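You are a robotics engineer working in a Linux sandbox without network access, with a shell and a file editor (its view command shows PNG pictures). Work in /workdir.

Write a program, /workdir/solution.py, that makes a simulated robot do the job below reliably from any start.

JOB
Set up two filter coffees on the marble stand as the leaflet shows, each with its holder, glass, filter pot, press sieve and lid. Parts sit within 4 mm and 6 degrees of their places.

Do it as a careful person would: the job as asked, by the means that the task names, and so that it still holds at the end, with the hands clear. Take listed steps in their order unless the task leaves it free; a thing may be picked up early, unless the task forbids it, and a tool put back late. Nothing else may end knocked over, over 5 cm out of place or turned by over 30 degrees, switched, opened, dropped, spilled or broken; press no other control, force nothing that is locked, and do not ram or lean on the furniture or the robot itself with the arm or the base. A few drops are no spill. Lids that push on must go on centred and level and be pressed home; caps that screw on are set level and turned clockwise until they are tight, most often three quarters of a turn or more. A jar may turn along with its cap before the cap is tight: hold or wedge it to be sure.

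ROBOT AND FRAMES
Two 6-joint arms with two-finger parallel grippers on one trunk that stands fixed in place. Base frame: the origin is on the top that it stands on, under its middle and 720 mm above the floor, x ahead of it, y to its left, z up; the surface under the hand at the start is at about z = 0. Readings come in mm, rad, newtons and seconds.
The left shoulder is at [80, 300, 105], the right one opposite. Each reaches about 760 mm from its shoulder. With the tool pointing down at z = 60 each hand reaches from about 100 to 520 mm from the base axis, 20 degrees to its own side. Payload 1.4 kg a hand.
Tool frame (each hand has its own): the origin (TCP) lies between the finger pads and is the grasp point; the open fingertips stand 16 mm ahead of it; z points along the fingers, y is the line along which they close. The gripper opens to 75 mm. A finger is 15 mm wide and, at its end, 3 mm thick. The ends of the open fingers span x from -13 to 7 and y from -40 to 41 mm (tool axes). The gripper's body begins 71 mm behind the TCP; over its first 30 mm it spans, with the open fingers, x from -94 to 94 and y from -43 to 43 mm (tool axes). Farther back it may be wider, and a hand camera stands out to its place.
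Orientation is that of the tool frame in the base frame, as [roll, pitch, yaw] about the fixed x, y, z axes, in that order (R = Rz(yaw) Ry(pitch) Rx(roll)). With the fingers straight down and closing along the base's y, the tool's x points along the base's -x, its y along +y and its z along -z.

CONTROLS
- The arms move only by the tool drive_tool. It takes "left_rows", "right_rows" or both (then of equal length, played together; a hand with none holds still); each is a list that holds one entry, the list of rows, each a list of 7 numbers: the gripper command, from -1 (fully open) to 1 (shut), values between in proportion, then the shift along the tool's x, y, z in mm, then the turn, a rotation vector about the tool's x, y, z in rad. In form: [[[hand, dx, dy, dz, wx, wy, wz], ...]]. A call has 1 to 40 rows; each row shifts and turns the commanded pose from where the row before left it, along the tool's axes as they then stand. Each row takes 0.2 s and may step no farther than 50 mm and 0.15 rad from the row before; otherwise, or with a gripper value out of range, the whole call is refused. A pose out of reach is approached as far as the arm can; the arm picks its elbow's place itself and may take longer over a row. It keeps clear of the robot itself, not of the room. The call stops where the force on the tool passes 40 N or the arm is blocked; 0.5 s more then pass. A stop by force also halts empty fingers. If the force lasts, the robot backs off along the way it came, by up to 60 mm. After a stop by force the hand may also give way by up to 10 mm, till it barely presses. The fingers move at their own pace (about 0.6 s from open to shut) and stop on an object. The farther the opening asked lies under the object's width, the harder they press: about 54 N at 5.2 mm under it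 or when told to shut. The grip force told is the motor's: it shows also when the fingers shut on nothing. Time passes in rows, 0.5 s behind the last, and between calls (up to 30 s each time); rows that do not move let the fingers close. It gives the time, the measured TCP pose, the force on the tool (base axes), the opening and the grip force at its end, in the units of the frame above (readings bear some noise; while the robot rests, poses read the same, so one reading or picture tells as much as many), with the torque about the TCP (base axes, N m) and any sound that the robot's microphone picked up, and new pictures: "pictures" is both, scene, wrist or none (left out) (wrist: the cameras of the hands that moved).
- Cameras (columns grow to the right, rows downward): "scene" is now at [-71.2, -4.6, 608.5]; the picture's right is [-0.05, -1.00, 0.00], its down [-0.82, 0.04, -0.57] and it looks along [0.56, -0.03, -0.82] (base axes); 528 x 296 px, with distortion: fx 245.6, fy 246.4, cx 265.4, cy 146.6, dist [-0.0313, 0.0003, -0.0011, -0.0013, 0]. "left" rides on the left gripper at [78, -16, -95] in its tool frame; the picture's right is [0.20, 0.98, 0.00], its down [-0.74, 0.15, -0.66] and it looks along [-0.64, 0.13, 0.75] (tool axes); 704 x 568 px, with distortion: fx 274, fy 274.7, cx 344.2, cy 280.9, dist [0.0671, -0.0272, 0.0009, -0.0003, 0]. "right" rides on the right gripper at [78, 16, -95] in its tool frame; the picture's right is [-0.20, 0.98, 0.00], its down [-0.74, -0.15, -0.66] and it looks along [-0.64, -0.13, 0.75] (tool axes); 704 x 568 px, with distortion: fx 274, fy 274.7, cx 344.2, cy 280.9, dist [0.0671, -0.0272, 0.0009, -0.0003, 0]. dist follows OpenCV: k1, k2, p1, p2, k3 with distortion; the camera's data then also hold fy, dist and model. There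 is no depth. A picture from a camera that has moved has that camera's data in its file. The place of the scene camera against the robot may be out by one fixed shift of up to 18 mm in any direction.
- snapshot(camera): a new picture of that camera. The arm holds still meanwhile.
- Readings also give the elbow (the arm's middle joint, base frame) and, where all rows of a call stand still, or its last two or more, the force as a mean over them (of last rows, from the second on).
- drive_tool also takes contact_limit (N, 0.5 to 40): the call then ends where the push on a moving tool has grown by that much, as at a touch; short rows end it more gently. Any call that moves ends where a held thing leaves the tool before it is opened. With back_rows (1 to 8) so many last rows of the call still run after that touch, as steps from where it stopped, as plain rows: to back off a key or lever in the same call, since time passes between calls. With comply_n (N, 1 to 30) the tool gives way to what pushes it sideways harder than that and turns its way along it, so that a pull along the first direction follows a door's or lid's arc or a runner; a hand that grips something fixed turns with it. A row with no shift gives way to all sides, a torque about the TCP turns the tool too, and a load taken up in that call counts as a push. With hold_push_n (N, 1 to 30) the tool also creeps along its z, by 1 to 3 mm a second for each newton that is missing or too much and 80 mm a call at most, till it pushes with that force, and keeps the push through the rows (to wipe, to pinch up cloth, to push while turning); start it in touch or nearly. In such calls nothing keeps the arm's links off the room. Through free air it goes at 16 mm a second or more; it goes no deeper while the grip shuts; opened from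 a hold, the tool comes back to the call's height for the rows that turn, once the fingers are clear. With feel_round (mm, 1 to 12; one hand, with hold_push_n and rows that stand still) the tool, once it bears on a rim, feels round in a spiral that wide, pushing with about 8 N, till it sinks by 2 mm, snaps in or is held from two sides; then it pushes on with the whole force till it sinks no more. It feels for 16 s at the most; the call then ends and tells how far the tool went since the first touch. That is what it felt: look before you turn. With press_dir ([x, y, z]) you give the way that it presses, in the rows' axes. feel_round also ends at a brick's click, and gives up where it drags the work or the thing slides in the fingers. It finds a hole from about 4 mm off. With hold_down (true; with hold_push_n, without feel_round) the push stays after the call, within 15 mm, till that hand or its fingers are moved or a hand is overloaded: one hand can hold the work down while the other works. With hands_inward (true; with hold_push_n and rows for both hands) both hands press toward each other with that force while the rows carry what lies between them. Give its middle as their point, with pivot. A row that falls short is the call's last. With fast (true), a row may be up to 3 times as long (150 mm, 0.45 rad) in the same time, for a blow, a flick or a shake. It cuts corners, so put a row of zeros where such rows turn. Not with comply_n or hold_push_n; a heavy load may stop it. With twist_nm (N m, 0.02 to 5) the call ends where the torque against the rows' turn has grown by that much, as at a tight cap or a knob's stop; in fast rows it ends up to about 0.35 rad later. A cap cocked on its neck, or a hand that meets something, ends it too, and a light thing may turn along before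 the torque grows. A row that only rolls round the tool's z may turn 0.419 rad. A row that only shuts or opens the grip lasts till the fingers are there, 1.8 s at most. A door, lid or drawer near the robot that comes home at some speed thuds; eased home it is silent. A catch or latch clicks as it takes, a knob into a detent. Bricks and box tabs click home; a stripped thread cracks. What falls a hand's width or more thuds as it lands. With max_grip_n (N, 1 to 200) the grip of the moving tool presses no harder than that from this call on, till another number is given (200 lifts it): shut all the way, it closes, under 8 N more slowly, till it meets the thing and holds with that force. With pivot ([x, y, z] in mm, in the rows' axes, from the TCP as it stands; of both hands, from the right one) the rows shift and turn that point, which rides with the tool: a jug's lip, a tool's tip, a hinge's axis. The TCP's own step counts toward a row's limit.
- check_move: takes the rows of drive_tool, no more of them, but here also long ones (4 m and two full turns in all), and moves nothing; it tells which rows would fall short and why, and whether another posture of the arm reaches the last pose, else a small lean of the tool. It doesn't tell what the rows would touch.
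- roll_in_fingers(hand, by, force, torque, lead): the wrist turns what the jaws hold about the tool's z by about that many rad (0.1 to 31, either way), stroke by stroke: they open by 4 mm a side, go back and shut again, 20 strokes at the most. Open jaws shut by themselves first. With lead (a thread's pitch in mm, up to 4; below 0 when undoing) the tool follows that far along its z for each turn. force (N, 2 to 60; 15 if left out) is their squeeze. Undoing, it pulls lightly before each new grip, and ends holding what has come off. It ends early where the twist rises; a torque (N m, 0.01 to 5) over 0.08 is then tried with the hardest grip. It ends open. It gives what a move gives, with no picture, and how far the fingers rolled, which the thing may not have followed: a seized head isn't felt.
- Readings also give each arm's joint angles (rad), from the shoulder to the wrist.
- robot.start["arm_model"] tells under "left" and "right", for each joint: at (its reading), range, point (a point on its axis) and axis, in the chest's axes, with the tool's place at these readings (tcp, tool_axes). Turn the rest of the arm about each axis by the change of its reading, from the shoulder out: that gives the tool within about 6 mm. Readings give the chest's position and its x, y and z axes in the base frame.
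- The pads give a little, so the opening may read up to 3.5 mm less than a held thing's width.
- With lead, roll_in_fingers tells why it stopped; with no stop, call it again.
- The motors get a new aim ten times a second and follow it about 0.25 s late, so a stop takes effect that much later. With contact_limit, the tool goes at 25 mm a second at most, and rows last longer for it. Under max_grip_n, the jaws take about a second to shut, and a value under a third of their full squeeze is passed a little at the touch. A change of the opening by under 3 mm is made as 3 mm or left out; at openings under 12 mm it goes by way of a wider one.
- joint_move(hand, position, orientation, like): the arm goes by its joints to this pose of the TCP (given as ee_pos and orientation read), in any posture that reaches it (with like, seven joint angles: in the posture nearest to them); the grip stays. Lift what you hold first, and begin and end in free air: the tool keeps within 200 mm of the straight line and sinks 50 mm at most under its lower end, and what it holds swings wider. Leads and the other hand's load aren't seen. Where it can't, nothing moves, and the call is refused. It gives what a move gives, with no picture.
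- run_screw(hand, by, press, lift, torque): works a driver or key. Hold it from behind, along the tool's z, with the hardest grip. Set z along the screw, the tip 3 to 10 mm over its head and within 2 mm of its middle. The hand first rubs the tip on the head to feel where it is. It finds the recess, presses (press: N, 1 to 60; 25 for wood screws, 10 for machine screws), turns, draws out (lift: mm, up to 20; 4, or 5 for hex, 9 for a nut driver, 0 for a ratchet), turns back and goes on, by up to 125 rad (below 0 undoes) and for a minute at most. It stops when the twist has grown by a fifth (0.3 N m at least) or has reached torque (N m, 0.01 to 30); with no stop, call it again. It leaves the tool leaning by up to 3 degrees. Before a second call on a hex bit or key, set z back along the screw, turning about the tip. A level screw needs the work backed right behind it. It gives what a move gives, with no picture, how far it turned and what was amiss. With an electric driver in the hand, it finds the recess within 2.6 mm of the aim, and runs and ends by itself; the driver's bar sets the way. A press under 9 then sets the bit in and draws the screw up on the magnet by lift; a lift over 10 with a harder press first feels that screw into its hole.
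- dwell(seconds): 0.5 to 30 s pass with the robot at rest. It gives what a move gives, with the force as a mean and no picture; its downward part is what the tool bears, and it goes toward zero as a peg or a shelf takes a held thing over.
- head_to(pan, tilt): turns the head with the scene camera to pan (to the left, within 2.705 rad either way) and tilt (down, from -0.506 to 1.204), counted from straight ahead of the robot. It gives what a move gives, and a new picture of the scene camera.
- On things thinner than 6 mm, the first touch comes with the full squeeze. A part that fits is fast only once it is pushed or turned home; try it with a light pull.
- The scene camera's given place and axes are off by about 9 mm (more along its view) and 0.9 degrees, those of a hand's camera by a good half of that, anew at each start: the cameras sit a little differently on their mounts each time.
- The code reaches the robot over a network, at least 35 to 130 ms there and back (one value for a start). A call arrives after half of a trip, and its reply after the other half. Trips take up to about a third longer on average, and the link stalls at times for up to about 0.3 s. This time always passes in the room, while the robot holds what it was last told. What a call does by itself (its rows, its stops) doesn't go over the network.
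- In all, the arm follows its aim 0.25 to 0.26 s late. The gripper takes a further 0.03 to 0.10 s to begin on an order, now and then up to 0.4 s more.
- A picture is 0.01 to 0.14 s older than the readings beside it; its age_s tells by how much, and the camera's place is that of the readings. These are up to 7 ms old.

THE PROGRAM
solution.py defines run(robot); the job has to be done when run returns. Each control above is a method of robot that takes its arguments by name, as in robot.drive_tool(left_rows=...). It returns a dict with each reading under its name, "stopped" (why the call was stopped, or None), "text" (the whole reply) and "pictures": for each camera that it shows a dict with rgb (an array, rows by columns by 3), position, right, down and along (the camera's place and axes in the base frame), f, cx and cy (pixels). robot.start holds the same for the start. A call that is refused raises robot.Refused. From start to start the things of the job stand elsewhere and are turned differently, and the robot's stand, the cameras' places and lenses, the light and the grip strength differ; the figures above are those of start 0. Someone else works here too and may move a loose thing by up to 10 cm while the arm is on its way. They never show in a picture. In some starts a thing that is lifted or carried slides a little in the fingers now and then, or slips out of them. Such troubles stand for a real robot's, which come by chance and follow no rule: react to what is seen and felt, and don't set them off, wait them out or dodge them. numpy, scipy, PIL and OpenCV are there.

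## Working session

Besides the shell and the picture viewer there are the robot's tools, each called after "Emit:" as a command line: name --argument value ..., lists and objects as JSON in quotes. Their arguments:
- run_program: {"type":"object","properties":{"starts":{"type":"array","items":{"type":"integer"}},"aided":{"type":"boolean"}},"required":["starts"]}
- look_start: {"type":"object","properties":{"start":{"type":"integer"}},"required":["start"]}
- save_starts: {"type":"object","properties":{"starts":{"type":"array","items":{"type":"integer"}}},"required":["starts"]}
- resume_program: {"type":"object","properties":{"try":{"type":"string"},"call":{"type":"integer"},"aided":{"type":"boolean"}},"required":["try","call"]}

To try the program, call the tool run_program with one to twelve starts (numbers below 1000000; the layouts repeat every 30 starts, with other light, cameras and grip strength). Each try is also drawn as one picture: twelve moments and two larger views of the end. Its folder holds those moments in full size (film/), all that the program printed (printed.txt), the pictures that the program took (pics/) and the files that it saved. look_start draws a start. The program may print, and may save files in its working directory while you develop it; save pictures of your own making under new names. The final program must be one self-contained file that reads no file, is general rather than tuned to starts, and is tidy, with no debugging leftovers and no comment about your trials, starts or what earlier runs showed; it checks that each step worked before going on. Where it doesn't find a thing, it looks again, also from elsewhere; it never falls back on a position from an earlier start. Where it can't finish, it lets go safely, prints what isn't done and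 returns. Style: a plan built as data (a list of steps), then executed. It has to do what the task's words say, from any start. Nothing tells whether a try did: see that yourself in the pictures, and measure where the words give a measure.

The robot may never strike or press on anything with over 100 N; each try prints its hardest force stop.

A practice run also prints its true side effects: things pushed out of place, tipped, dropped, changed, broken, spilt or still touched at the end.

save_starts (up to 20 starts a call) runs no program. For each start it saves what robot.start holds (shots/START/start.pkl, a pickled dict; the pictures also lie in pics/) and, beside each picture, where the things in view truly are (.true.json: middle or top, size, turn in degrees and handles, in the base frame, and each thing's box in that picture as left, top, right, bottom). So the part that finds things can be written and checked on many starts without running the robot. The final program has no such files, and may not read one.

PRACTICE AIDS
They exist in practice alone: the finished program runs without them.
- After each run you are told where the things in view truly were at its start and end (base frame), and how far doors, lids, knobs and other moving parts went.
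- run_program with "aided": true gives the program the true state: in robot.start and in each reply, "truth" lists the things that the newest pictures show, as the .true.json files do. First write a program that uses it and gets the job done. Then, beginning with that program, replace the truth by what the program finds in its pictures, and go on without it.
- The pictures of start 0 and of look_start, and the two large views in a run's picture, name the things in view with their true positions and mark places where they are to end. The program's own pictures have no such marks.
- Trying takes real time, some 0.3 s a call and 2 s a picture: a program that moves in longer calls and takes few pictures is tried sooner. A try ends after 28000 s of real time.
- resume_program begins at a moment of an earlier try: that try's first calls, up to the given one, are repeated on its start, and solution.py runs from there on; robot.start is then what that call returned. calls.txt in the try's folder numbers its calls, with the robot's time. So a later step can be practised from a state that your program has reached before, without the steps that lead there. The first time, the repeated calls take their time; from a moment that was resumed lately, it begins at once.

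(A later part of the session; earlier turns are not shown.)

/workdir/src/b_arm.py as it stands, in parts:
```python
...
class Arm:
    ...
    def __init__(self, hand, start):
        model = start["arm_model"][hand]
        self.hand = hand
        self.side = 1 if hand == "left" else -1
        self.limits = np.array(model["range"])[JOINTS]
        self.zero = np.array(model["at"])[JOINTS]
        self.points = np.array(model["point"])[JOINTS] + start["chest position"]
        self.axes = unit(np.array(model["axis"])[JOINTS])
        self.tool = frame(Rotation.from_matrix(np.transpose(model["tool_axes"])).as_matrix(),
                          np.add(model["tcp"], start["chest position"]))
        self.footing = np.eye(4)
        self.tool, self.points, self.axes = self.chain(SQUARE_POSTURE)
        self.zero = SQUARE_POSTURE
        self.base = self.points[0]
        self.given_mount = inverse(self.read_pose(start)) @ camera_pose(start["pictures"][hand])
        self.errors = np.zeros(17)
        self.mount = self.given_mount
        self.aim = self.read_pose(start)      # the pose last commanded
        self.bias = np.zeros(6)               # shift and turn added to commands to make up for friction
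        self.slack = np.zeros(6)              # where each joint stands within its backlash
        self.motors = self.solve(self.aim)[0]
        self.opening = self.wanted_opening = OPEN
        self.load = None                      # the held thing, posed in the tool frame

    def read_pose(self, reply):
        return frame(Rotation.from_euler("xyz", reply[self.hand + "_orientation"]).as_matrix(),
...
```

```bash
cd /workdir && cat src/g_rig.py src/h_find.py
```

```text
# ---------------------------------------------------------------- moving the robot

GRIP_FORCE = 20
BIAS_LIMIT = np.array([15, 15, 15, 0.07, 0.07, 0.07])


class Trouble(Exception):
    """A step that did not work out."""


class Rig:
    """Moves the arms along joint paths and keeps track of where they are."""

    def __init__(self, robot):
        self.robot = robot
        self.arms = [Arm(hand, robot.start) for hand in HANDS]
        self.reply = robot.start

    def other(self, arm):
        return self.arms[arm is self.arms[0]]

    def rows(self, arm, legs, pace):
        """Rows that ease the commanded pose along each leg of joint angles."""
        rows = []
        for leg in legs:
            along = np.r_[0, np.cumsum(joint_travel(leg[1:], leg[:-1]) + 1e-6)]
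            time = np.linspace(0, 1, 2 + int(1.25 * along[-1] / pace))[1:]
            marks = along[-1] * (time + time * time * (3 - 2 * time)) / 2
            q = np.column_stack([np.interp(marks, along, column) for column in leg.T])
            for command in arm.command(q):
                for pose in straight(arm.aim, command, 45, 0.14):
                    step, arm.aim = inverse(arm.aim) @ pose, pose
                    rows.append([*step[:3, 3], *turn_vector(step[:3, :3])])
        return rows

    def drive(self, moves, pace=35, look=False, **limits):
        """Plays {arm: legs} together. Returns the views of these arms' cameras, if asked to look."""
        rows = {arm: self.rows(arm, legs, pace) for arm, legs in moves.items()}
        length = max(map(len, rows.values())) + 1
        for arm, own in rows.items():
            own += [[0] * 6] * (length - len(own))
            rows[arm] = [[1 - 2 * arm.wanted_opening / OPEN, *map(float, row)] for row in own]
        for first in range(0, length, 40):
            self.reply = self.robot.drive_tool(
                **{arm.hand + "_rows": [own[first:first + 40]] for arm, own in rows.items()},
                pictures="wrist" if look and first + 40 >= length else "none", **limits)
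            for arm in self.arms:
                arm.note(self.reply)
            if self.reply["stopped"] or any("out of reach" in key for key in self.reply):
                for arm in self.arms:
                    arm.aim, arm.bias = arm.read_pose(self.reply), np.zeros(6)
                raise Trouble(f"a move was cut short: {self.reply['stopped'] or 'out of reach'}")
        return [View(self.reply["pictures"][arm.hand], arm, self.other(arm)) for arm in moves if look]

    def look(self, *arms):
        return self.drive({arm: [] for arm in arms}, look=True)

    def slide(self, arm, pose, pace=15, look=False):
        """Moves the tool straight to a pose."""
        q, spare = arm.solve(np.concatenate([arm.pose[None], straight(arm.pose, pose, 10)]))
        if spare[1:].min() < -0.02:
            raise Trouble("a straight move leads out of reach")
        return self.drive({arm: [q]}, pace, look)

    def steer(self, arm, pose, share=(0.8, 0.8, 0.8, 0.5, 0.5, 0.5)):
        """Moves the tool to a nearby pose, and takes a share of what it misses into the next commands."""
        self.drive({arm: [np.array([arm.solve(pose)[0]] * 2)]})
        miss = strain(pose, arm.pose)
        arm.bias = np.clip(arm.bias + miss * share, -BIAS_LIMIT, BIAS_LIMIT)
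        return miss

    def grip(self, arm, opening):
        arm.wanted_opening = opening
        self.drive({arm: []}, max_grip_n=GRIP_FORCE)


# ---------------------------------------------------------------- finding things

AREA = ((60, 660), (-700, 700))
LEAFLET_LEAN = 63 * DEG
LYING_FLAT = np.array([30, 30, 0.1, 0.03 * DEG, 0.03 * DEG, 0.2])


def area_grid(pitch, area=AREA):
    return np.stack(np.meshgrid(*(np.arange(*ends, pitch) for ends in area), indexing="ij"), -1).astype(float)


def ground_gradients(views, height, tone, pitch):
    """The gradient (x, y, 2) of a mix of the tones over a level plane, averaged over the views."""
    grid = area_grid(pitch)
    points = np.concatenate([grid, np.full(grid.shape[:2] + (1,), height)], -1)
    total, weights = 0.0, 0.1
    for view in views:
        distance = np.linalg.norm(points - view.pose[:3, 3], axis=-1)
        seen = distance < 600
        seen[seen] = view.shows(points[seen])
        weight = ndimage.binary_erosion(seen, iterations=3) * np.minimum(1, (330 / distance) ** 3)
        mix = sample(cv2.GaussianBlur(view.tones @ np.float32(tone), (0, 0), 1.0), view.project(points))
        gradient = np.stack(np.gradient(cv2.GaussianBlur(mix, (0, 0), 0.8)), -1)
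        gradient /= np.sqrt(1 + dot(gradient, gradient)[..., None] / 0.15 ** 2)
        total, weights = total + weight[..., None] * gradient, weights + weight
    return (total / weights[..., None]).astype(np.float32)


def find_outlines(views, corners, height, tone, yaws, count=1, taken=(), pitch=4.0):
    """Poses of a level outline, clear of things already taken, inside which that mix of tones rises most."""
    gradients, grid = ground_gradients(views, height, tone, pitch), area_grid(pitch)
    room = thing_gap(taken, np.concatenate([grid, np.broadcast_to((5, 0), grid.shape)], -1)[..., None, :])
    gradients[room < 8] = 0
    sides = [spaced(a, b, pitch / 2) for a, b in zip(corners, corners[1:])]
    points, inward = np.vstack([s[0] for s in sides]), np.cross(UP, np.vstack([s[1] for s in sides]))
    distances = np.linalg.norm(points, axis=1)
    half, fits, poses = int(distances.max() / pitch) + 2, [], []
    for yaw in yaws:
        kernel = np.zeros((2 * half + 1, 2 * half + 1, 2), np.float32)
        cells = np.round(points @ spin(2, yaw).T / pitch).astype(int) + half
        np.add.at(kernel, (cells[:, 0], cells[:, 1]), (inward @ spin(2, yaw).T)[:, :2])
        fits.append(sum(cv2.filter2D(gradients[..., axis], -1, kernel[..., axis], borderType=cv2.BORDER_CONSTANT)
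                        for axis in (0, 1)))
    fits = np.array(fits) * (room > 0.7 * distances.min())
    for _ in range(count):
        k, i, j = np.unravel_index(fits.argmax(), fits.shape)
        poses.append(frame(spin(2, yaws[k]), [*grid[i, j], 0]))
        fits[:, np.linalg.norm(grid - grid[i, j], axis=-1) < 1.9 * distances.min()] = 0
    return poses


def find_slabs(views):
    """The leaflet, the stand and the two boards: all paler or darker than the table, and less warm."""
    half = LEAFLET.size[1] / 2
    foot, = find_outlines(views, [(0, half, 0), (0, -half, 0)], 3, (1, -1, 0), np.arange(-30, 31) * DEG)
    slabs = [Thing(LEAFLET, foot @ frame(spin(1, -LEAFLET_LEAN)) @ frame(origin=(LEAFLET.size[0] / 2, 0, 0)))]
    for shape, tone, count in ((STAND, (-1, -1, 0), 1), (BOARD, (1, -0.5, 0), 2)):
        poses = find_outlines(views, shape.corners(0)[[0, 1, 2, 3, 0]], shape.height, tone,
                              np.arange(0, 180, 2) * DEG, count, slabs)
        slabs += [Thing(shape, pose) for pose in poses]
    return slabs


@lru_cache(None)
def templates(shape, count=48):
    """Points and directions of a part's edges as seen from its x side, for each 10 degrees off its axis."""
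    out = []
    for angle in (np.arange(18) + 0.5) * 10 * DEG:
        eye = 280 * spin(1, angle)[:, 2] + shape.height / 2 * UP
        points, along, weight, _ = replace(shape, wire=()).edges(eye, 1.5)
        weight = weight * ~shape.hides(eye, points + 0.8 * unit(eye - points))
        chosen = np.searchsorted(np.cumsum(weight), (np.arange(count) + 0.5) / count * weight.sum())
        out.append(np.vstack([points[chosen] - shape.height / 2 * UP, along[chosen]]).T.astype(np.float32))
    return out


def rough_scores(shape, middles, axes, views):
    """How well a part with each of these middles and axes agrees with the views."""
    total, weights = np.zeros(len(middles)), np.full(len(middles), 0.6)
    for view in views:
        towards = view.pose[:3, 3] - middles
        distance = np.linalg.norm(towards, axis=1)
        near = np.flatnonzero(distance < 520)
        near = near[view.shows(middles[near], 20)]
        bins = (np.arccos(np.clip(dot(unit(towards[near]), axes[near]), -0.999, 1)) / (10 * DEG)).astype(int)
        height, width = view.rgb.shape[:2]
        for k in np.unique(bins):
            for own in np.array_split(near[bins == k], 1 + np.sum(bins == k) // 3000):
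                side = unit(np.cross(axes[own], towards[own]))
                turned = view.pose[:3, :3].T @ np.stack([np.cross(side, axes[own]), side, axes[own]], -1)
                local = (turned.astype(np.float32).reshape(-1, 3) @ templates(shape)[k]).reshape(len(own), 3, 2, -1)
                points = local[:, :, 0] - (towards[own] @ view.pose[:3, :3]).astype(np.float32)[..., None]
                flat = points[:, :2] / points[:, 2:]
                way = local[:, :2, 1] - flat * local[:, 2:, 1]
                direction = (np.arctan2(way[:, 1], way[:, 0]) * (8 / np.pi) + 8.5).astype(np.int32) & 7
                r2 = flat[:, 0] ** 2 + flat[:, 1] ** 2
                gain = 1 + r2 * (float(view.dist[0]) + r2 * float(view.dist[1]))
                column, row = ((flat[:, i] * gain * float(view.focal[i]) + float(view.centre[i] + 0.5))
                               .clip(0, size - 1).astype(np.int32) for i, size in enumerate((width, height)))
                weight = np.minimum(1, (300 / distance[own]) ** 3)
                total[own] += weight * view.edge_maps.take((direction * height + row) * width + column).mean(1) / 127
                weights[own] += weight
    return total / weights


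def rests(shape):
    """(tilt of the axis, height of the middle) for each way that a part can lie on a plane, upright first."""
    section = np.array([(side * r, z - shape.height / 2) for r, z in shape.solid for side in (-1, 1)])
    hull, out = ConvexHull(section), []
    for (a, b), (nr, nz, offset) in zip(section[hull.simplices], hull.equations):
        if nr > -1e-6 and (a @ (nz, -nr)) * (b @ (nz, -nr)) < 0:
            out.append((np.arctan2(abs(nr), -nz), -offset))
    return sorted(out)


def resting_places(shape, spots, slabs, tilt, height):
    """Middles and axes of a part that rests over these spots, on or against the slabs, in this way."""
    spots = np.column_stack([spots, np.zeros(len(spots))])
    ground, edge, outward = np.zeros(len(spots)), np.full(len(spots), 999.0), np.zeros(spots.shape)
    for slab in slabs:
        local = carry(inverse(slab.pose), spots)[:, :2]
        beyond = np.abs(local) - np.array(slab.shape.size[:2]) / 2
        away = np.where(beyond.max(1, keepdims=True) > 0, beyond.clip(0), beyond == beyond.max(1, keepdims=True))
        nearer = beyond.max(1) < edge
        edge[nearer], outward[nearer] = beyond.max(1)[nearer], (unit(away * np.sign(local)) @ slab.pose[:3, :2].T)[nearer]
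        ground[beyond.max(1) < 3] = slab.shape.height
    level = spots + (ground + height)[:, None] * UP
    if 0.1 < tilt < 3:
        axes = spin(2, np.arange(0, 360, 15) * DEG) @ spin(1, tilt)[:, 2]
        return np.repeat(level, len(axes), 0), np.tile(axes, (len(level), 1))
    middles, axes = [level], [np.tile(UP, (len(level), 1))]
    rim = (edge > -12) & (edge < shape.radius + 8)
    for lean in np.array([5, 11, 17, 23]) * DEG:
        middles.append(spots[rim] + (0.9 * shape.radius * np.sin(lean) + height * np.cos(lean)) * UP)
        axes.append(np.cos(lean) * UP + np.sin(lean) * outward[rim])
    return np.vstack(middles), np.vstack(axes) * np.cos(tilt)


def near_views(views, point, count=7):
    """The nearest views that show a point."""
    showing = [view for view in views if view.shows(point[None], 10)[0]]
    return sorted(showing, key=lambda view: np.linalg.norm(view.pose[:3, 3] - point))[:count]


def with_handle(thing, views, others=()):
    """A part turned about its axis until its handle lies where the views show it."""
    def evidence(pose):
        seen = total = 0
        for view in views:
            edges = visible_edges(view, thing.shape, pose, 2.5, others)
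            wire = edges[3] >= len(thing.shape.rings) + 2 * len(thing.shape.walls)
            if wire.any():
                terms = edge_terms(view, pose, [column[wire] for column in edges], 1)
                seen, total = seen + terms[2], total + terms[3]
        return seen / (total + 15)
    poses = [thing.pose @ frame(spin(2, angle)) for angle in np.arange(0, 360, 4) * DEG]
    return refine(Thing(thing.shape, max(poses, key=evidence)), views, (1.3, 1), (3, 3, 3, 0.1, 0.1, 0.1), others)


def search(shape, views, area, slabs, taken, ways, count):
    """The likeliest places of a part in an area, beside things already taken, each fitted to the views."""
    places = []
    for tilt, height in ways:
        spots = area_grid(6 if 0.1 < tilt < 3 else 4, area).reshape(-1, 2)
        balls = np.column_stack([spots, np.broadcast_to((20, 0), spots.shape)])[:, None]
        places.append(resting_places(shape, spots[thing_gap(taken, balls) > 14], slabs, tilt, height))
    middles, axes = map(np.vstack, zip(*places))
    scores, found = rough_scores(shape, middles, axes, views), []
    for _ in range(count * (len(scores) > 0)):
        best = scores.argmax()
        pose = frame(swing(UP, axes[best] + (1e-9, 0, 0)), middles[best] - axes[best] * shape.height / 2)
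        fitted = refine(Thing(replace(shape, wire=()), pose), near_views(views, middles[best]), (2.5, 1.5, 1),
                        (4, 4, 3, 0.12, 0.12, 0.12), taken)
        found.append(Thing(shape, fitted.pose, fitted.score))
        scores[np.linalg.norm(middles - middles[best], axis=1) < 22] = -1
    return found


def overlap(a, b):
    return np.linalg.norm((a.middle - b.middle)[:2]) < 0.8 * (a.shape.radius + b.shape.radius)


def find_parts(views, wanted, area, slabs, taken, any_way=False):
    """Parts of the wanted shapes, as many as are listed of each, that the views show in an area.

    The glasses come last, when the plainer parts no longer pass for them."""
    found = []
    for shapes in ((HOLDER, POT, SIEVE, LID), (GLASS,)):
        likely = [thing for shape in shapes if shape in wanted for thing in
                  search(shape, views, area, slabs, [*taken, *found],
                         rests(shape)[:None if any_way else 1 + shape.clear], 6)]
        for thing in sorted(likely, key=lambda thing: -thing.score):
            if (thing.score > thing.shape.plain and not any(overlap(thing, other) for other in found)
                    and [other.shape for other in found].count(thing.shape) < wanted.count(thing.shape)):
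                found.append(thing)
    return [with_handle(thing, near_views(views, thing.middle), [*taken, *(t for t in found if t is not thing)])
            if thing.shape.wire else thing for thing in found]


def track(thing, views, spread, axes=np.eye(3), others=()):
    """A part fitted anew near its last pose; the spread (three mm, three rad) is along the given axes."""
    draws = np.random.default_rng(0).normal(size=(20000, 6))
    steps = draws * spread
    turned = turn(steps[:, 3:] @ axes.T) @ thing.pose[:3, :3]
    middles = thing.middle + steps[:, :3] @ axes.T
    scores = rough_scores(thing.shape, middles, turned[:, :, 2], views) - 0.002 * dot(draws, draws)
    starts = [thing.pose]
    for _ in range(2):
        best = scores.argmax()
        axis = turned[best, :, 2]
        starts.append(frame(swing(thing.pose[:3, 2], axis) @ thing.pose[:3, :3],
                            middles[best] - axis * thing.shape.height / 2))
        scores[np.linalg.norm(middles - middles[best], axis=1) < 3] = -1
    fits = [refine(Thing(thing.shape, pose), views, (3, 2, 1.3, 1), (3, 3, 3, 0.05, 0.05, 0.1), others) for pose in starts]
    return max(fits, key=lambda fit: fit.score - 0.002 * np.linalg.norm(fit.middle - thing.middle))
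```

```bash
cd /workdir && cat src/i_plan.py src/j_job.py
```

```text
# ---------------------------------------------------------------- choosing grasps and viewpoints

@dataclass(frozen=True)
class Handling:
    """How a part is held, and where it belongs."""
    grip_height: float      # the place on its axis that the pads take
    grip_depth: float       # how far ahead of the TCP that place lies
    width: float            # its width there
    opening: float          # the fingers' opening before and after
    base: object            # the shape it goes on
    seat: float             # its height over the base's origin when home
    insertion: float        # how far it goes down from the base's rim


HANDLING = {HOLDER: Handling(29, 0, 58, OPEN, STAND, SOCKET_FLOOR, STAND.height - SOCKET_FLOOR),
            GLASS: Handling(60, 0, 56, OPEN, HOLDER, 4, 34),
            POT: Handling(42, 0, 57, OPEN, GLASS, 72, 8),
            SIEVE: Handling(27.5, 8, 13, 32, POT, 24, 34),
            LID: Handling(26, 8, 15, 44, POT, 50.5, 7.5)}
LEANS = np.arange(-180, 180, 10) * DEG
HEADINGS = np.arange(0, 360, 10) * DEG
BACK_OFF = 70.0
HOVER = 22.0


def backed(pose, distance):
    return shifted(pose, -distance * pose[..., :3, 2])


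@lru_cache(None)
def grasps(shape):
    """Tool poses (lean, heading) in a part's frame, and how good a hold each gives."""
    handling = HANDLING[shape]
    poses = backed(frame(tool_axes(HEADINGS, LEANS[:, None]), handling.grip_height * UP), handling.grip_depth)
    worth = np.tile(1 - 0.2 * np.abs(LEANS[:, None] - 10 * DEG), (1, len(HEADINGS)))
    if shape.wire:
        worth *= np.interp(np.abs(np.sin(HEADINGS)), (0, 0.55, 0.8, 0.81), (1, 0.95, 0.6, 0))
    return poses, worth


def ease(arm, tools, part, things, rise):
    """0 to 1: how freely a hand comes to tool poses at a part, and rises from there with it."""
    opening = HANDLING[part.shape].opening
    stages = np.stack([tools, backed(tools, 0.5 * BACK_OFF), backed(tools, BACK_OFF), shifted(tools, rise * UP)], -3)
    q, spare = arm.solve(stages)
    value = np.interp(spare.min(-1), (0.02, 0.06, 0.15, 0.4), (0, 0.4, 0.85, 1))
    fit = value > 0
    near = [thing for thing in things if thing_gap([thing], np.array([[*part.middle, 0]])) < 330]
    value[fit] *= np.interp(Space(arm, near, opening=opening).room(q[fit]).min(-1), (1, 3, 8, 20), (0, 0.5, 0.9, 1))
    value[fit] *= thing_gap([part], placed_balls(tools[fit], hand_balls(arm, opening))) > 0.5
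    return value


def best_grasp(shape, here, there):
    """The worth and the (arm, lean, heading) of the best grasp that is easy at both ends of a move."""
    if not shape.wire:
        there = there.max(-1, keepdims=True)
    worth = grasps(shape)[1] * np.minimum(here, there) * (0.9 + 0.1 * np.maximum(here, there))
    return worth.max(), np.unravel_index(worth.argmax(), worth.shape)


def stopover_poses(part, things, arms, rng):
    """Poses, clear of everything, in which a part could be set down on the way."""
    spots = area_grid(20, ((140, 500), (-560, 560))).reshape(-1, 2)
    balls = np.column_stack([spots, np.broadcast_to((5, 0), spots.shape)])[:, None]
    boards = [thing for thing in things if thing.shape is BOARD]
    edge = thing_gap(boards, balls)
    inner = np.max([(np.array(BOARD.size[:2]) / 2 - np.abs(carry(inverse(board.pose), balls[:, 0, :3])[:, :2])).min(1)
                    for board in boards], 0)
    room = thing_gap([thing for thing in things if thing.shape is not BOARD], balls + (0, 0, 15, 0))
    reach = np.min([np.linalg.norm(spots - arm.base[:2], axis=1) for arm in arms], 0)
    ways = rests(part.shape)
    ways = ways[:1] + [way for way in ways[1:-1][-1:] if part.tilt > 0.6 and part.shape is not SIEVE and part.shape is not LID]
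    poses = []
    for tilt, height in ways:
        needed = np.hypot(part.shape.radius, part.shape.height / 2 * np.sin(tilt)) + 12 * bool(part.shape.wire)
        worth = np.minimum(room, 100) - 0.15 * np.abs(reach - 300) - 0.05 * np.linalg.norm(spots - part.middle[:2], axis=1)
        worth[(room < needed + 18) | (np.maximum(edge, inner) < needed + 5)] = -np.inf
        for _ in range(12 if not tilt and not part.shape.wire else 5):
            best = worth.argmax()
            if np.isfinite(worth[best]):
                middle = np.array([*spots[best], height + BOARD.height * (inner[best] > 0)])
                yaws = rng.uniform(0, 1) + np.arange(0, 360, 45) * DEG if tilt or part.shape.wire else [0]
                poses += [frame(spin(2, yaw) @ spin(1, tilt), middle) @ frame(origin=-part.shape.height / 2 * UP)
                          for yaw in yaws]
            worth[np.linalg.norm(spots - spots[best], axis=1) < 70] = -np.inf
    return poses


def plan_move(part, goal, things, arms, shunned):
    """The first move of the best way to bring a part to its goal: arm, grasp and where to put it.

    Where no grasp suits both ends, the way leads over one or two stopovers. Grasps near the
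    shunned (arm, tool pose) pairs count for less."""
    shape, tools = part.shape, grasps(part.shape)[0]

    def eases(pose, rise):
        return np.array([ease(arm, pose @ tools, Thing(shape, pose), things, rise) for arm in arms])

    here, there = eases(part.pose, 25), eases(goal, HANDLING[shape].insertion + HOVER)
    for arm, tool in shunned:
        alike = np.einsum("ij,...ij->...", tool[:3, :3], (part.pose @ tools)[..., :3, :3]) > 2.8
        here[arms.index(arm)] *= np.where(alike, 0.5, 0.9)
    worth, grasp = best_grasp(shape, here, there)
    ways = [(worth, grasp, goal)]
    if worth < 0.35:
        poses = stopover_poses(part, things, arms, np.random.default_rng(len(shunned)))
        stops = [eases(pose, 25) for pose in poses]
        last = [best_grasp(shape, stop, there)[0] for stop in stops]
        for pose, stop, direct in zip(poses, stops, last):
            worth, grasp = best_grasp(shape, here, stop)
            onward = direct if direct > 0.5 or not worth else max(
                0.6 * min(best_grasp(shape, stop, further)[0], final) for further, final in zip(stops, last))
            ways.append((0.6 * min(worth, max(direct, onward)) + 0.01 * worth * onward, grasp, pose))
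    worth, (k, lean, heading), pose = max(ways, key=lambda way: way[0])
    say(f'   plan {worth:.2f} {arms[k].hand} lean {LEANS[lean]/DEG:.0f} tilt {part.tilt/DEG:.0f}', 'direct' if pose is goal else f'stopover {pose[:3,3]} {pose[:3,2]}')  #dev
    if worth <= 0:
        raise Trouble(f"no hand can move the {shape.name}")
    return arms[k], tools[lean, heading], pose


def viewpoints(space, point, distances, across=None):
    """Postures, best first, from which an arm's camera sees a point, if possible square to a line of sight."""
    arm = space.arm
    axes = tool_axes(HEADINGS[:, None, None], np.arange(0, 70, 10)[:, None] * DEG, np.array([-40, 0, 40]) * DEG)
    sight = unit([-0.33, 0.08 * arm.side, 0.94])
    tools = np.concatenate([frame(axes, point - axes @ (arm.mount[:3, 3] + distance * sight)).reshape(-1, 4, 4)
                            for distance in distances])
    q, spare = arm.solve(tools)
    q, spare, eyes = q[spare > 0.08], spare[spare > 0.08], (tools @ arm.mount)[spare > 0.08, :3, 3]
    ways, distance = unit(eyes - point), np.linalg.norm(eyes - point, axis=1)
    line = point + ways[:, None] * np.linspace(60, distance, 10).T[..., None]
    line = np.concatenate([line, np.full(line.shape[:2] + (1,), 12.0)], -1)
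    clear = thing_gap(space.things, line)
    if space.other is not None:
        clear = np.minimum(clear, ball_gap(line, space.other))
    worth = np.minimum(spare, 0.3) + clear.clip(-25, 8) / 20 - distance / 250
    if across is not None:
        worth -= 1.5 * (ways @ unit(across)) ** 2 + np.abs(ways[:, 2] - 0.5)
    room = space.room(q)
    return q[room > 14][np.argsort(-(worth + np.minimum(room, 30) / 60)[room > 14])]


# ---------------------------------------------------------------- the job

# Tool poses of the left hand: x, y, z (mm), heading, lean, roll (degrees). The right hand mirrors them.
SURVEY = [(120, 590, 170, 50, 20, 70), (230, 510, 160, 5, 15, 60), (320, 480, 140, -40, 40, 5),
          (380, 500, 170, -20, 50, 15), (360, 530, 160, 100, 20, -40), (410, 410, 180, 85, 45, -20),
          (380, 310, 190, 40, 15, -75), (370, 240, 150, 60, 40, -20), (190, 290, 210, -10, 45, 70),
          (120, 70, 160, -85, 55, -50), (240, 110, 150, -90, 50, 5), (350, 130, 160, -70, 5, 70)]
PARKED = (270, 400, 215, 15, 35, 0)
UNSEEN = [Thing(Slab("loose things", (520, 1500, 95)), frame(origin=(390, 0, 0))),
          Thing(Slab("leaflet's range", (200, 900, 300)), frame(origin=(600, 0, 0)))]
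MIDDLE_WALL = Thing(Slab("between the arms", (2000, 20, 900)), np.eye(4))


def posture(arm, x, y, z, heading, lean, roll):
    return arm.solve(frame(tool_axes(arm.side * heading * DEG, lean * DEG, arm.side * roll * DEG),
                           (x, arm.side * y, z)))[0]


@dataclass(frozen=True)
class Step:
    """One part of one coffee, put in its place."""
    shape: Round
    coffee: int

    def __str__(self):
        return f"the {HANDS[self.coffee]} coffee's {self.shape.name}"

    @property
    def base(self):
        shape = HANDLING[self.shape].base
        return None if shape is STAND else Step(shape, self.coffee)


PLAN = [Step(shape, coffee) for shape in (HOLDER, GLASS, POT, SIEVE, LID) for coffee in (0, 1)]
ATTEMPTS = 8


class Job:
    """What is known of the table, and the skills that carry out the steps."""

    def __init__(self, robot):
        self.rig = Rig(robot)
        self.arms = self.rig.arms
        self.slabs = []                             # leaflet, stand, two boards
        self.parts = {}                             # step -> where its part was last seen
        self.lost = set(PLAN)                       # steps whose part has to be looked for
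        self.done = set()
        self.shunned = {step: [] for step in PLAN}  # grasps that led to trouble

    @property
    def stand(self):
        return self.slabs[1]

    def things(self, *but):
        """All that stands on the table, but the parts of these steps and those in a hand."""
        away = {*but, *self.lost, *(arm.step for arm in self.arms if arm.load)}
        return self.slabs + [part for step, part in self.parts.items() if step not in away]

    def space(self, arm, extra=()):
        return Space(arm, [*self.things(), *extra], self.rig.other(arm), max(arm.opening, arm.wanted_opening), arm.load)

    # ------------------------------------------------------------ getting about

    def travel(self, arm, goals, extra=(), look=False):
        """Takes an arm to the first of some postures that it finds a free way to."""
        space = self.space(arm, extra)
        for goal in goals:
            for level in ([False] if not arm.load else [True] if arm.load.shape is POT else [True, False]):
                legs = space.route(arm.q, goal, level)
                if legs:
                    arm.bias = np.zeros(6)
                    return self.rig.drive({arm: legs}, 25 if arm.load else 35, look)
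        raise Trouble(f"the {arm.hand} arm finds no free way")

    def park(self, arm, extra=()):
        goal = posture(arm, *PARKED)
        if joint_travel(arm.q, goal) > 25:
            self.travel(arm, [goal], extra)

    # ------------------------------------------------------------ looking

    def tour(self, things):
        """Views from all survey poses that both hands can get to among these things."""
        views = []
        for pose in SURVEY:
            moves = {arm: Space(arm, [*things, MIDDLE_WALL]).route(arm.q, posture(arm, *pose)) for arm in self.arms}
            views += self.rig.drive({arm: legs for arm, legs in moves.items() if legs}, look=True)
        return views

    def survey(self):
        """Calibrates arms and cameras on the room, and finds the stand and the parts."""
        for arm in self.arms:
            arm.adjust(ARM_USUAL)
        self.rig.drive({arm: [arm.q - np.outer((0, 0.15), np.eye(6)[1])] for arm in self.arms}, max_grip_n=GRIP_FORCE)
        views = self.tour(UNSEEN)
        pairs = match_views(views)
        align(views, np.geomspace(40, 1, 24), pairs=pairs, arms=self.arms, play=0.02 * DEG)
        align(views, [1] * 5, pairs=pairs, arms=self.arms)
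        self.slabs = find_slabs(views)
        align(views, np.geomspace(4, 0.9, 10), self.slabs[1:], [LYING_FLAT] * 3, pairs, self.arms)
        ends = [carry(self.stand.pose, np.array([[x, 0, 0]]))[0] for x in STAND.sockets]
        reach = [[np.linalg.norm((end - arm.base)[:2]) for end in ends] for arm in self.arms]
        if max(reach[0][0], reach[1][1]) > max(reach[0][1], reach[1][0]):
            self.stand.pose = self.stand.pose @ frame(spin(2, np.pi))
        self.take_in(find_parts(views, [step.shape for step in PLAN], ((100, 620), (-640, 640)),
                                self.slabs[2:], self.slabs[:2]))
        for arm in self.arms:
            self.park(arm, UNSEEN[:1])

    def take_in(self, found):
        """Gives found parts to the steps that lack one, the left ones to the left coffee."""
        for part in sorted(found, key=lambda part: -abs(part.middle[1] - self.stand.middle[1])):
            side = int(part.middle[1] < self.stand.middle[1])
            step = min((step for step in self.lost if step.shape is part.shape), key=lambda step: step.coffee != side)
            self.parts[step] = part
            self.lost.remove(step)
            say(f'found {step} {part.score:.2f} {part.middle} tilt {part.tilt/DEG:.0f}')  #dev

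    def lose(self, step):
        self.lost.add(step)
        self.done.discard(step)

    def look_around(self, point, danger):
        """Views of the surroundings of a point from several sides."""
        views = []
        for arm in sorted(self.arms, key=lambda arm: np.linalg.norm(point - arm.base)):
            self.park(self.rig.other(arm), danger)
            options = viewpoints(self.space(arm, danger), point, (280, 340))
            for _ in range(3):
                if len(options) and len(views) < 5:
                    try:
                        views += self.travel(arm, options[:4], danger, look=True)
                    except Trouble:
                        pass
                    eyes = (arm.chain(options)[0] @ arm.mount)[:, :3, 3]
                    options = options[np.linalg.norm(eyes - (arm.pose @ arm.mount)[:3, 3], axis=1) > 130]
        return views

    def locate(self, step):
        """Looks for a part round where it was last seen, then all over the table."""
        def seek(views, area, any_way):
            self.take_in(find_parts(views, [s.shape for s in self.lost], area, self.slabs[1:],
                                    [thing for thing in self.things() if thing not in self.slabs[1:]], any_way))

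        if step in self.parts:
            x, y, _ = self.parts[step].middle
            danger = [Thing(Slab("lost part's range", (280, 280, 95)), frame(origin=(x, y, 0)))]
            views = self.look_around(np.array([x, y, 30]), danger)
            seek(views, ((x - 150, x + 150), (y - 150, y + 150)), True)
        if step in self.lost:
            for arm in self.arms:
                self.park(arm, UNSEEN[:1])
            seek(self.tour(self.things() + UNSEEN[:1]), AREA, True)
        if step in self.lost:
            raise Trouble(f"{step} is not to be found")

    def sight(self, step, views, spread, axes=np.eye(3)):
        """Fits a part anew in some views; one that they don't show counts as lost."""
        part = track(self.parts[step], views, spread, axes, self.things(step))
        say(f'   sight {step.shape.name} {part.score:.2f} moved {part.middle-self.parts[step].middle} tilt {part.tilt/DEG:.1f}')  #dev
        if part.score < part.shape.plain:
            self.lose(step)
            raise Trouble(f"{step} is not where it was")
        self.parts[step] = part
        return part

    # ------------------------------------------------------------ taking and putting

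    def seat(self, step):
        """The pose in which a part rests on what it belongs on, as that now stands."""
        height = HANDLING[step.shape].seat
        if step.base is None:
            x = STAND.sockets[step.coffee]
            return self.stand.pose @ frame(spin(2, np.pi * (x < 0)), (x, 0, height))
        return frame(origin=self.parts[step.base].pose[:3, 3] + height * self.parts[step.base].pose[:3, 2])

    def place(self, step):
        """The pose that the leaflet gives a part on the stand."""
        return self.seat(step) if step.base is None else shifted(self.place(step.base), HANDLING[step.shape].seat * UP)

    def take(self, step, arm, grasp):
        """Comes to a part, looking twice on the way, grips it and lifts it clear."""
        handling, views = HANDLING[step.shape], []
        self.park(self.rig.other(arm))
        self.travel(arm, [arm.solve(backed(self.parts[step].pose @ grasp, BACK_OFF))[0]])
        self.rig.grip(arm, OPEN)
        part = self.sight(step, self.rig.look(arm), (3, 3, 1, 0.03, 0.03, 0.03))
        self.rig.grip(arm, handling.opening)
        tool = part.pose @ grasp
        views = self.rig.slide(arm, backed(tool, 0.45 * BACK_OFF), look=True)
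        part = self.sight(step, views, (2, 2, 1, 0.02, 0.02, 0.02))
        tool = part.pose @ grasp
        self.rig.steer(arm, backed(tool, 0.35 * BACK_OFF))
        self.rig.slide(arm, backed(tool, 4), 10)
        for _ in range(3):
            miss = self.rig.steer(arm, tool)
            if np.linalg.norm(miss[:3]) < 1.5:
                break
        self.rig.grip(arm, 0)
        say(f'   gripped {arm.opening} {self.rig.reply[arm.hand+"_gripper_force"]} miss {miss[:3]} then {strain(tool,arm.pose)[:3]}')  #dev
        if abs(arm.opening - handling.width) > 5:
            raise Trouble(f"the fingers missed {step}")
        held = inverse(arm.pose) @ part.pose
        held[1, 3] -= carry(held, handling.grip_height * UP[None])[0, 1]
        arm.load, arm.step = Thing(step.shape, held), step
        self.done.discard(step)
        self.rise(arm)

    def rise(self, arm):
        """Lifts a held part straight up until it is clear of things."""
        q, spare = arm.solve(shifted(arm.pose, np.outer(np.arange(20, 70, 5), UP)))
        room = np.where(np.minimum.accumulate(spare) > 0.01, self.space(arm).room(q), -99)
        self.rig.slide(arm, arm.chain(q[np.minimum(room, TRAVEL_ROOM).argmax()])[0], 10)

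    def release(self, arm):
        """Opens the fingers and draws them back."""
        shape = arm.load.shape
        self.parts[arm.step] = Thing(shape, arm.pose @ arm.load.pose)
        self.rig.grip(arm, min(OPEN, HANDLING[shape].opening - 6 * (shape is SIEVE)))
        arm.load = None
        self.rig.slide(arm, backed(arm.pose, 0.7 * BACK_OFF), 12)
        self.rig.grip(arm, OPEN)

    def watch(self, arm, point):
        """Brings the other hand's camera to look at a point, square to this hand's."""
        other = self.rig.other(arm)
        across = (arm.pose @ arm.mount)[:3, 3] - point
        self.travel(other, viewpoints(self.space(other), point, (170, 200, 240, 300, 380), across)[:6])

    def gauge(self, arm, bases):
        """Measures the held part and the things under it in both hands' pictures."""
        views = self.rig.look(*self.arms)
        tool, step = arm.pose, arm.step
        self.parts[step] = Thing(step.shape, tool @ arm.load.pose)
        held = track(self.parts[step], views, (4, 1, 4, 0.02, 0.1, 0.02), tool[:3, :3], self.things())
        fixed = [base for base in bases]
        before = [b.pose for b in fixed]  #dev
        align(views, (3, 2, 1.5, 1.2, 1, 1, 1), [held, *fixed],
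              [(3, 3, 3, 0.05, 0.05, 0.05)] + [(2, 2, 0.5, 0.01, 0.01, 0.01)] * len(fixed),
              others=[thing for thing in self.things() if thing not in fixed])
        say(f'   gauge held {held.score:.2f} {strain(inverse(tool)@held.pose,arm.load.pose)*SC}', *[f'| {b.shape.name} {b.score:.2f} {strain(b.pose,p)[:3]}' for b,p in zip(fixed,before)])  #dev
        arm.load = Thing(step.shape, inverse(tool) @ held.pose, held.score)

    def tool_for(self, arm, goal, like):
        """The tool pose that puts the held part at a goal, turned about its axis like another pose."""
        if arm.load.shape.wire:
            return goal @ inverse(arm.load.pose)
        held = like @ arm.load.pose
        return frame(swing(held[:3, 2], goal[:3, 2]) @ held[:3, :3], goal[:3, 3]) @ inverse(arm.load.pose)

    def put(self, arm, stopover=None):
        """Carries the held part to its seat or to a stopover, and sets it down there."""
        step, load = arm.step, arm.load
        insertion = 0 if stopover is not None else HANDLING[step.shape].insertion
        bases = [] if stopover is not None else self.stack(step.base)[-2:]

        def goal():
            return self.seat(step) if stopover is None else stopover

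        turns = frame(spin(2, [0] if step.shape.wire else np.arange(0, 360, 5) * DEG))
        tools = goal() @ turns @ inverse(load.pose)
        worth = ease(arm, tools, Thing(step.shape, goal()), self.things(), insertion + HOVER)
        if worth.max() <= 0:
            raise Trouble(f"{step} can't be put down as it is held")
        self.park(self.rig.other(arm))
        best = np.argsort(-worth)[:np.count_nonzero(worth):3][:4]
        self.travel(arm, arm.solve(shifted(tools[best], (insertion + HOVER) * UP))[0])
        self.watch(arm, goal()[:3, 3] + (insertion + 10) * UP)
        self.gauge(arm, bases)
        for heights in ((14, 11, 8, 6), (4, 2.5)):
            tool = self.tool_for(arm, goal(), arm.pose)
            for height in heights + heights[-1:] * 4:
                miss = self.rig.steer(arm, shifted(tool, (insertion + height) * UP))
                say(f'      steer {height} {miss*SC}', level=2)  #dev
                if height == heights[-1] and np.linalg.norm(miss[:2]) < (1.5 if height > 5 else 0.7):
                    break
            if heights[-1] > 5:
                self.gauge(arm, bases)
        for height in [*np.arange(insertion, max(insertion - 8, 0), -2.5), *np.arange(insertion - 10, 0, -6), 0, -1.5]:
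            miss = self.rig.steer(arm, shifted(tool, height * UP), (0.5, 0.5, 0, 0, 0, 0))
            say(f'      down {height} {miss*SC} F {self.rig.reply[arm.hand+"_ft_force"]}', level=2)  #dev
            if miss[2] < -5 and height > 0:
                break
        say(f'   lowered to {height} miss {miss*SC}')  #dev
        if height - miss[2] > 4:
            self.rig.slide(arm, shifted(tool, (insertion + HOVER) * UP), 10)
            raise Trouble(f"{step} did not go down into its seat")
        self.release(arm)
        views = self.rig.look(*self.arms)
        part = self.sight(step, views, (2, 2, 2, 0.03, 0.03, 0.03))
        align(views, (2, 1.5, 1, 1), [part, *bases], [(3, 3, 3, 0.05, 0.05, 0.05)] + [(2, 2, 0.5, 0.01, 0.01, 0.01)] * len(bases),
              others=[thing for thing in self.things() if thing not in (part, *bases)])
        if stopover is None:
            off = strain(part.pose, self.place(step))
            say(f'   placed {part.score:.2f} off place {off*SC} off seat {strain(part.pose,self.seat(step))[:3]}')  #dev
            self.done.add(step)

    def stack(self, step):
        """The stand and the parts on it, up to that of a step."""
        return [self.stand] if step is None else self.stack(step.base) + [self.parts[step]]

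    def work_on(self, step):
        """One move towards the end of a step."""
        holding = [arm for arm in self.arms if arm.load]
        if holding:
            return self.put(holding[0])
        if step in self.lost:
            self.locate(step)
        goal = self.seat(step)
        arm, grasp, target = plan_move(self.parts[step], goal, self.things(step), self.arms, self.shunned[step])
        self.take(step, arm, grasp)
        self.put(arm, None if target is goal else target)

    def recover(self):
        for arm in self.arms:
            if arm.load and abs(arm.opening - HANDLING[arm.load.shape].width) > 8:
                self.parts[arm.step] = Thing(arm.load.shape, arm.pose @ arm.load.pose)
                self.lose(arm.step)
                arm.load = None
            if not arm.load:
                self.rig.grip(arm, OPEN)
                self.rig.slide(arm, backed(arm.pose, 30))


def run(robot):
    job = Job(robot)
    globals()['JOB'] = job  #dev
    job.survey()
    for step in PLAN:
        for _ in range(3):
            say(f'{step} call {robot.n}')  #dev
            try:
                job.work_on(step)
            except Trouble as trouble:
                print(trouble)
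                job.recover()
            if step in job.done:
                break
        else:
            break
    for arm in job.arms:
        job.park(arm)
```

```bash
cd /workdir && cat dev/logged.py dev/lib.py dev/vw.py dev/t13.py; ls runs runs/009_start1 | head -60; cat runs/009_start1/calls.txt | head -20
```

```text
import pickle,time,traceback
np.set_printoptions(precision=2,suppress=True,linewidth=200)
class Logged:
    def __init__(s,robot):
        s._r=robot;s.start=robot.start;s.Refused=robot.Refused;s._f=open('log.pkl','wb');s.n=0;s.pics=0;s.wait=0;s.keep(robot.start,None)
    def keep(s,r,call):
        d=dict(r);d['call']=call
        d['pictures']={c:{**{k:v for k,v in p.items() if k!='rgb'},'png':cv2.imencode('.png',np.ascontiguousarray(p['rgb']),[cv2.IMWRITE_PNG_COMPRESSION,1])[1]} for c,p in (r.get('pictures') or {}).items()}
        s.pics+=len(d['pictures']);pickle.dump(d,s._f);s._f.flush()
    def __getattr__(s,name):
        def f(**kw):
            t=time.time();r=getattr(s._r,name)(**kw);s.wait+=time.time()-t;s.n+=1;s.keep(r,(name,kw));return r
        return f
_run=run
def run(robot):
    global ROBOT
    R=ROBOT=Logged(robot);t=time.time();c=time.process_time()
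    try: _run(R)
    except Exception: print(traceback.format_exc())
    print(f'calls {R.n} pics {R.pics} wall {time.time()-t:.0f} robot {R.wait:.0f} cpu {time.process_time()-c:.0f}')
SC=np.array([1,1,1,1/DEG,1/DEG,1/DEG])
_notes=open('notes.txt','w')
def say(*a,level=1): print(f'[{ROBOT.n}]',*a,file=_notes,flush=True)
import glob,pickle,time,sys,json,os
import numpy as np
np.set_printoptions(precision=2,suppress=True,linewidth=200)
for _f in sorted(glob.glob('/workdir/src/[a-y]_*.py')): exec(compile(open(_f).read(),_f,'exec'))
def load(name):
    f=open((glob.glob(f'/workdir/runs/{name}/log.pkl') or sorted(glob.glob(f'/workdir/runs/{name}*/log.pkl')))[-1],'rb');L=[]
    try:
        while True: L.append(pickle.load(f))
    except EOFError: pass
    if isinstance(L[0],list): L=L[0]
    for d in L:
        for p in d.get('pictures',{}).values():
            if 'png' in p: p['rgb']=cv2.imdecode(p.pop('png'),1)
    return L
def views_of(L,arms,start=True):
    V=[]
    for i,d in enumerate(L):
        if 'left_ee_pos' not in d: continue
        for a in arms: a.note(d)
        if i==0 and not start: continue
        for c,p in d['pictures'].items():
            if c!='scene': k=HANDS.index(c);V.append(View(p,arms[k],arms[1-k]));V[-1].i=i
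    return V
SC=np.array([1,1,1,1/DEG,1/DEG,1/DEG])
def say(*a,level=1): print(*a)
exec(open('/workdir/dev/lib.py').read())
from PIL import Image
def virtual(v,target,size=600,span=260,up=UP):
    c=v.pose[:3,3];z=unit(target-c);x=unit(np.cross(z,up));y=np.cross(z,x)
    g=(np.arange(size)-size/2)*span/size
    P=target+g[None,:,None]*x+g[:,None,None]*y
    uv=v.project(P).astype(np.float32)
    im=cv2.remap(v.rgb,uv[...,0],uv[...,1],cv2.INTER_CUBIC)
    def pr(X):
        d=X-c;s=np.linalg.norm(target-c)/(d@z);return np.stack([d@x*s,d@y*s],-1)*size/span+size/2
    return im,pr
def sheet(ims,cols,name='v/a.png'):
    ims=list(ims)+[np.zeros_like(ims[0])]*(-len(ims)%cols)
    Image.fromarray(np.vstack([np.hstack(ims[i:i+cols]) for i in range(0,len(ims),cols)])).save('/workdir/'+name)
NAMES={'glass holder':HOLDER,'coffee glass':GLASS,'filter pot':POT,'press sieve':SIEVE,'filter lid':LID,'marble stand':STAND}
def truths(L):
    out={}
    for d in L:
        for o in d.get('truth') or []: out.setdefault((o['name'],tuple(np.round(np.array(o['centre'])/6))),o)
    return list(out.values())
def overlay(v,th,others=(),size=400,span=110,extra=(),up=UP,mid=None):
    im,pr=virtual(v,th.middle if mid is None else mid,size,span,up)
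    for t in (th,*extra):
        P=visible_edges(v,t.shape,t.pose,3,[o for o in others if o is not t])[0]
        for u in pr(carry(t.pose,P)): cv2.circle(im,tuple(np.round(u*4).astype(int)),3,(255,0,60) if t is th else (0,255,0),-1,cv2.LINE_AA,2)
    return im
def surveyed(name,n=24,verbose=False):
    L=load(name);arms=[Arm(h,L[0]) for h in HANDS];V=views_of(L,arms,False)[:n]
    f=f'/workdir/runs/{name}/cal.pkl'
    if not os.path.exists(f):
        for a in arms: a.adjust(ARM_USUAL)
        for v in V: v.update()
        t=time.time();P=match_views(V);t1=time.time()
        align(V,np.geomspace(40,1,24),pairs=P,arms=arms,play=0.02*DEG);align(V,[1]*5,pairs=P,arms=arms);t2=time.time()
        slabs=find_slabs(V);t3=time.time()
        align(V,[4,3,3,2,2,1.5,1.5,1,1,1],slabs[1:],[LYING_FLAT]*3,P,arms)
        print('times',np.diff([t,t1,t2,t3,time.time()]))
        pickle.dump(([a.errors for a in arms],[v.play for v in V],[(s.pose,s.score) for s in slabs]),open(f,'wb'))
    e,pl,sl=pickle.load(open(f,'rb'))
    for a,x in zip(arms,e): a.adjust(x)
    for v,p in zip(V,pl): v.play=p;v.update()
    return L,arms,V,[Thing(s,*p) for s,p in zip((LEAFLET,STAND,BOARD,BOARD),sl)]
def gauge(L,slabs):
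    T=truths(L);X=np.array([s.pose[:2,3] for s in slabs[1:]])
    C=np.array([o['centre'][:2] for o in T if 'board' in o['name'] or 'stand' in o['name']]);Y=np.array([C[np.linalg.norm(C-x,axis=1).argmin()] for x in X])
    a,b=(X-X.mean(0))@[1,1j],(Y-Y.mean(0))@[1,1j];ang=np.angle(np.sum(b*a.conj()));R=spin(2,ang)
    return frame(R,np.r_[Y.mean(0),0]-R@np.r_[X.mean(0),0])
SETS=['008_start0']+[f'009_start{i}' for i in (1,4,5,6,9,13,15,19)]
exec(open('/workdir/dev/vw.py').read())
class Rb: n=0
for n in SETS[int(sys.argv[1])::2]:
    L,arms,V,slabs=surveyed(n);G=gauge(L,slabs);T=truths(L);t=time.time()
    F=find_parts(V,list(PARTS)*2,((100,620),(-640,640)),slabs[2:],slabs[:2]);out=[]
    pickle.dump([(f.shape.name,f.pose,f.score) for f in F],open(f'runs/{n}/parts.pkl','wb'))
    for f in F:
        c=carry(G@f.pose,np.array([[10*(f.shape is HOLDER),0,f.shape.height/2+5*(f.shape is HOLDER)]]))[0];o=min([o for o in T if o['name'] in NAMES],key=lambda o:np.linalg.norm(o['centre']-c));d=np.linalg.norm(o['centre']-c)
        out.append(f"{f.shape.name[:3]} {f.score:.2f}"+(f" {d:.0f}/{f.tilt/DEG-o['tilt']:.0f}" if NAMES[o['name']] is f.shape and d<15 else f" WRONG({o['name'].split()[1][:3]} {d:.0f})")+(f"/y{wrap(np.arctan2(*(G@f.pose)[1::-1,0])-o['yaw']*DEG)/DEG:.0f}" if f.shape is HOLDER else ''))
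    print(n,len(F),f'{time.time()-t:.0f}s',' | '.join(out))
runs:
003_start5
004_start7
005_start2
005_start7
006_start2
007_start2
008_start0
009_start1
009_start13
009_start15
009_start19
009_start4
009_start5
009_start6
009_start9

runs/009_start1:
cal.pkl
calls.txt
film
film.png
log.pkl
parts.pkl
pics
printed.txt
solution.py
1 1.5 s drive_tool
2 7.2 s drive_tool
3 9.5 s drive_tool
4 11.8 s drive_tool
5 13.5 s drive_tool
6 20.5 s drive_tool
7 23.2 s drive_tool
8 25.6 s drive_tool
9 28.4 s drive_tool
10 34.4 s drive_tool
11 39.0 s drive_tool
12 42.4 s drive_tool
13 46.3 s drive_tool
```

```bash
cd /workdir && python - <<'E'
import re
s=open('src/b_arm.py').read()
s=s.replace("""        self.load = None                      # the held thing, posed in the tool frame
""","""        self.load = None                      # the held thing, posed in the tool frame
        self.step = None                      # the step that it was taken for
""")
open('src/b_arm.py','w').write(s)
E
cat > mk.sh <<'E'
#!/bin/sh
cd /workdir && cat src/[a-j]_*.py dev/logged.py > solution.py && python -m py_compile solution.py && echo ok
E
chmod +x mk.sh && ./mk.sh
```

```text
ok
```

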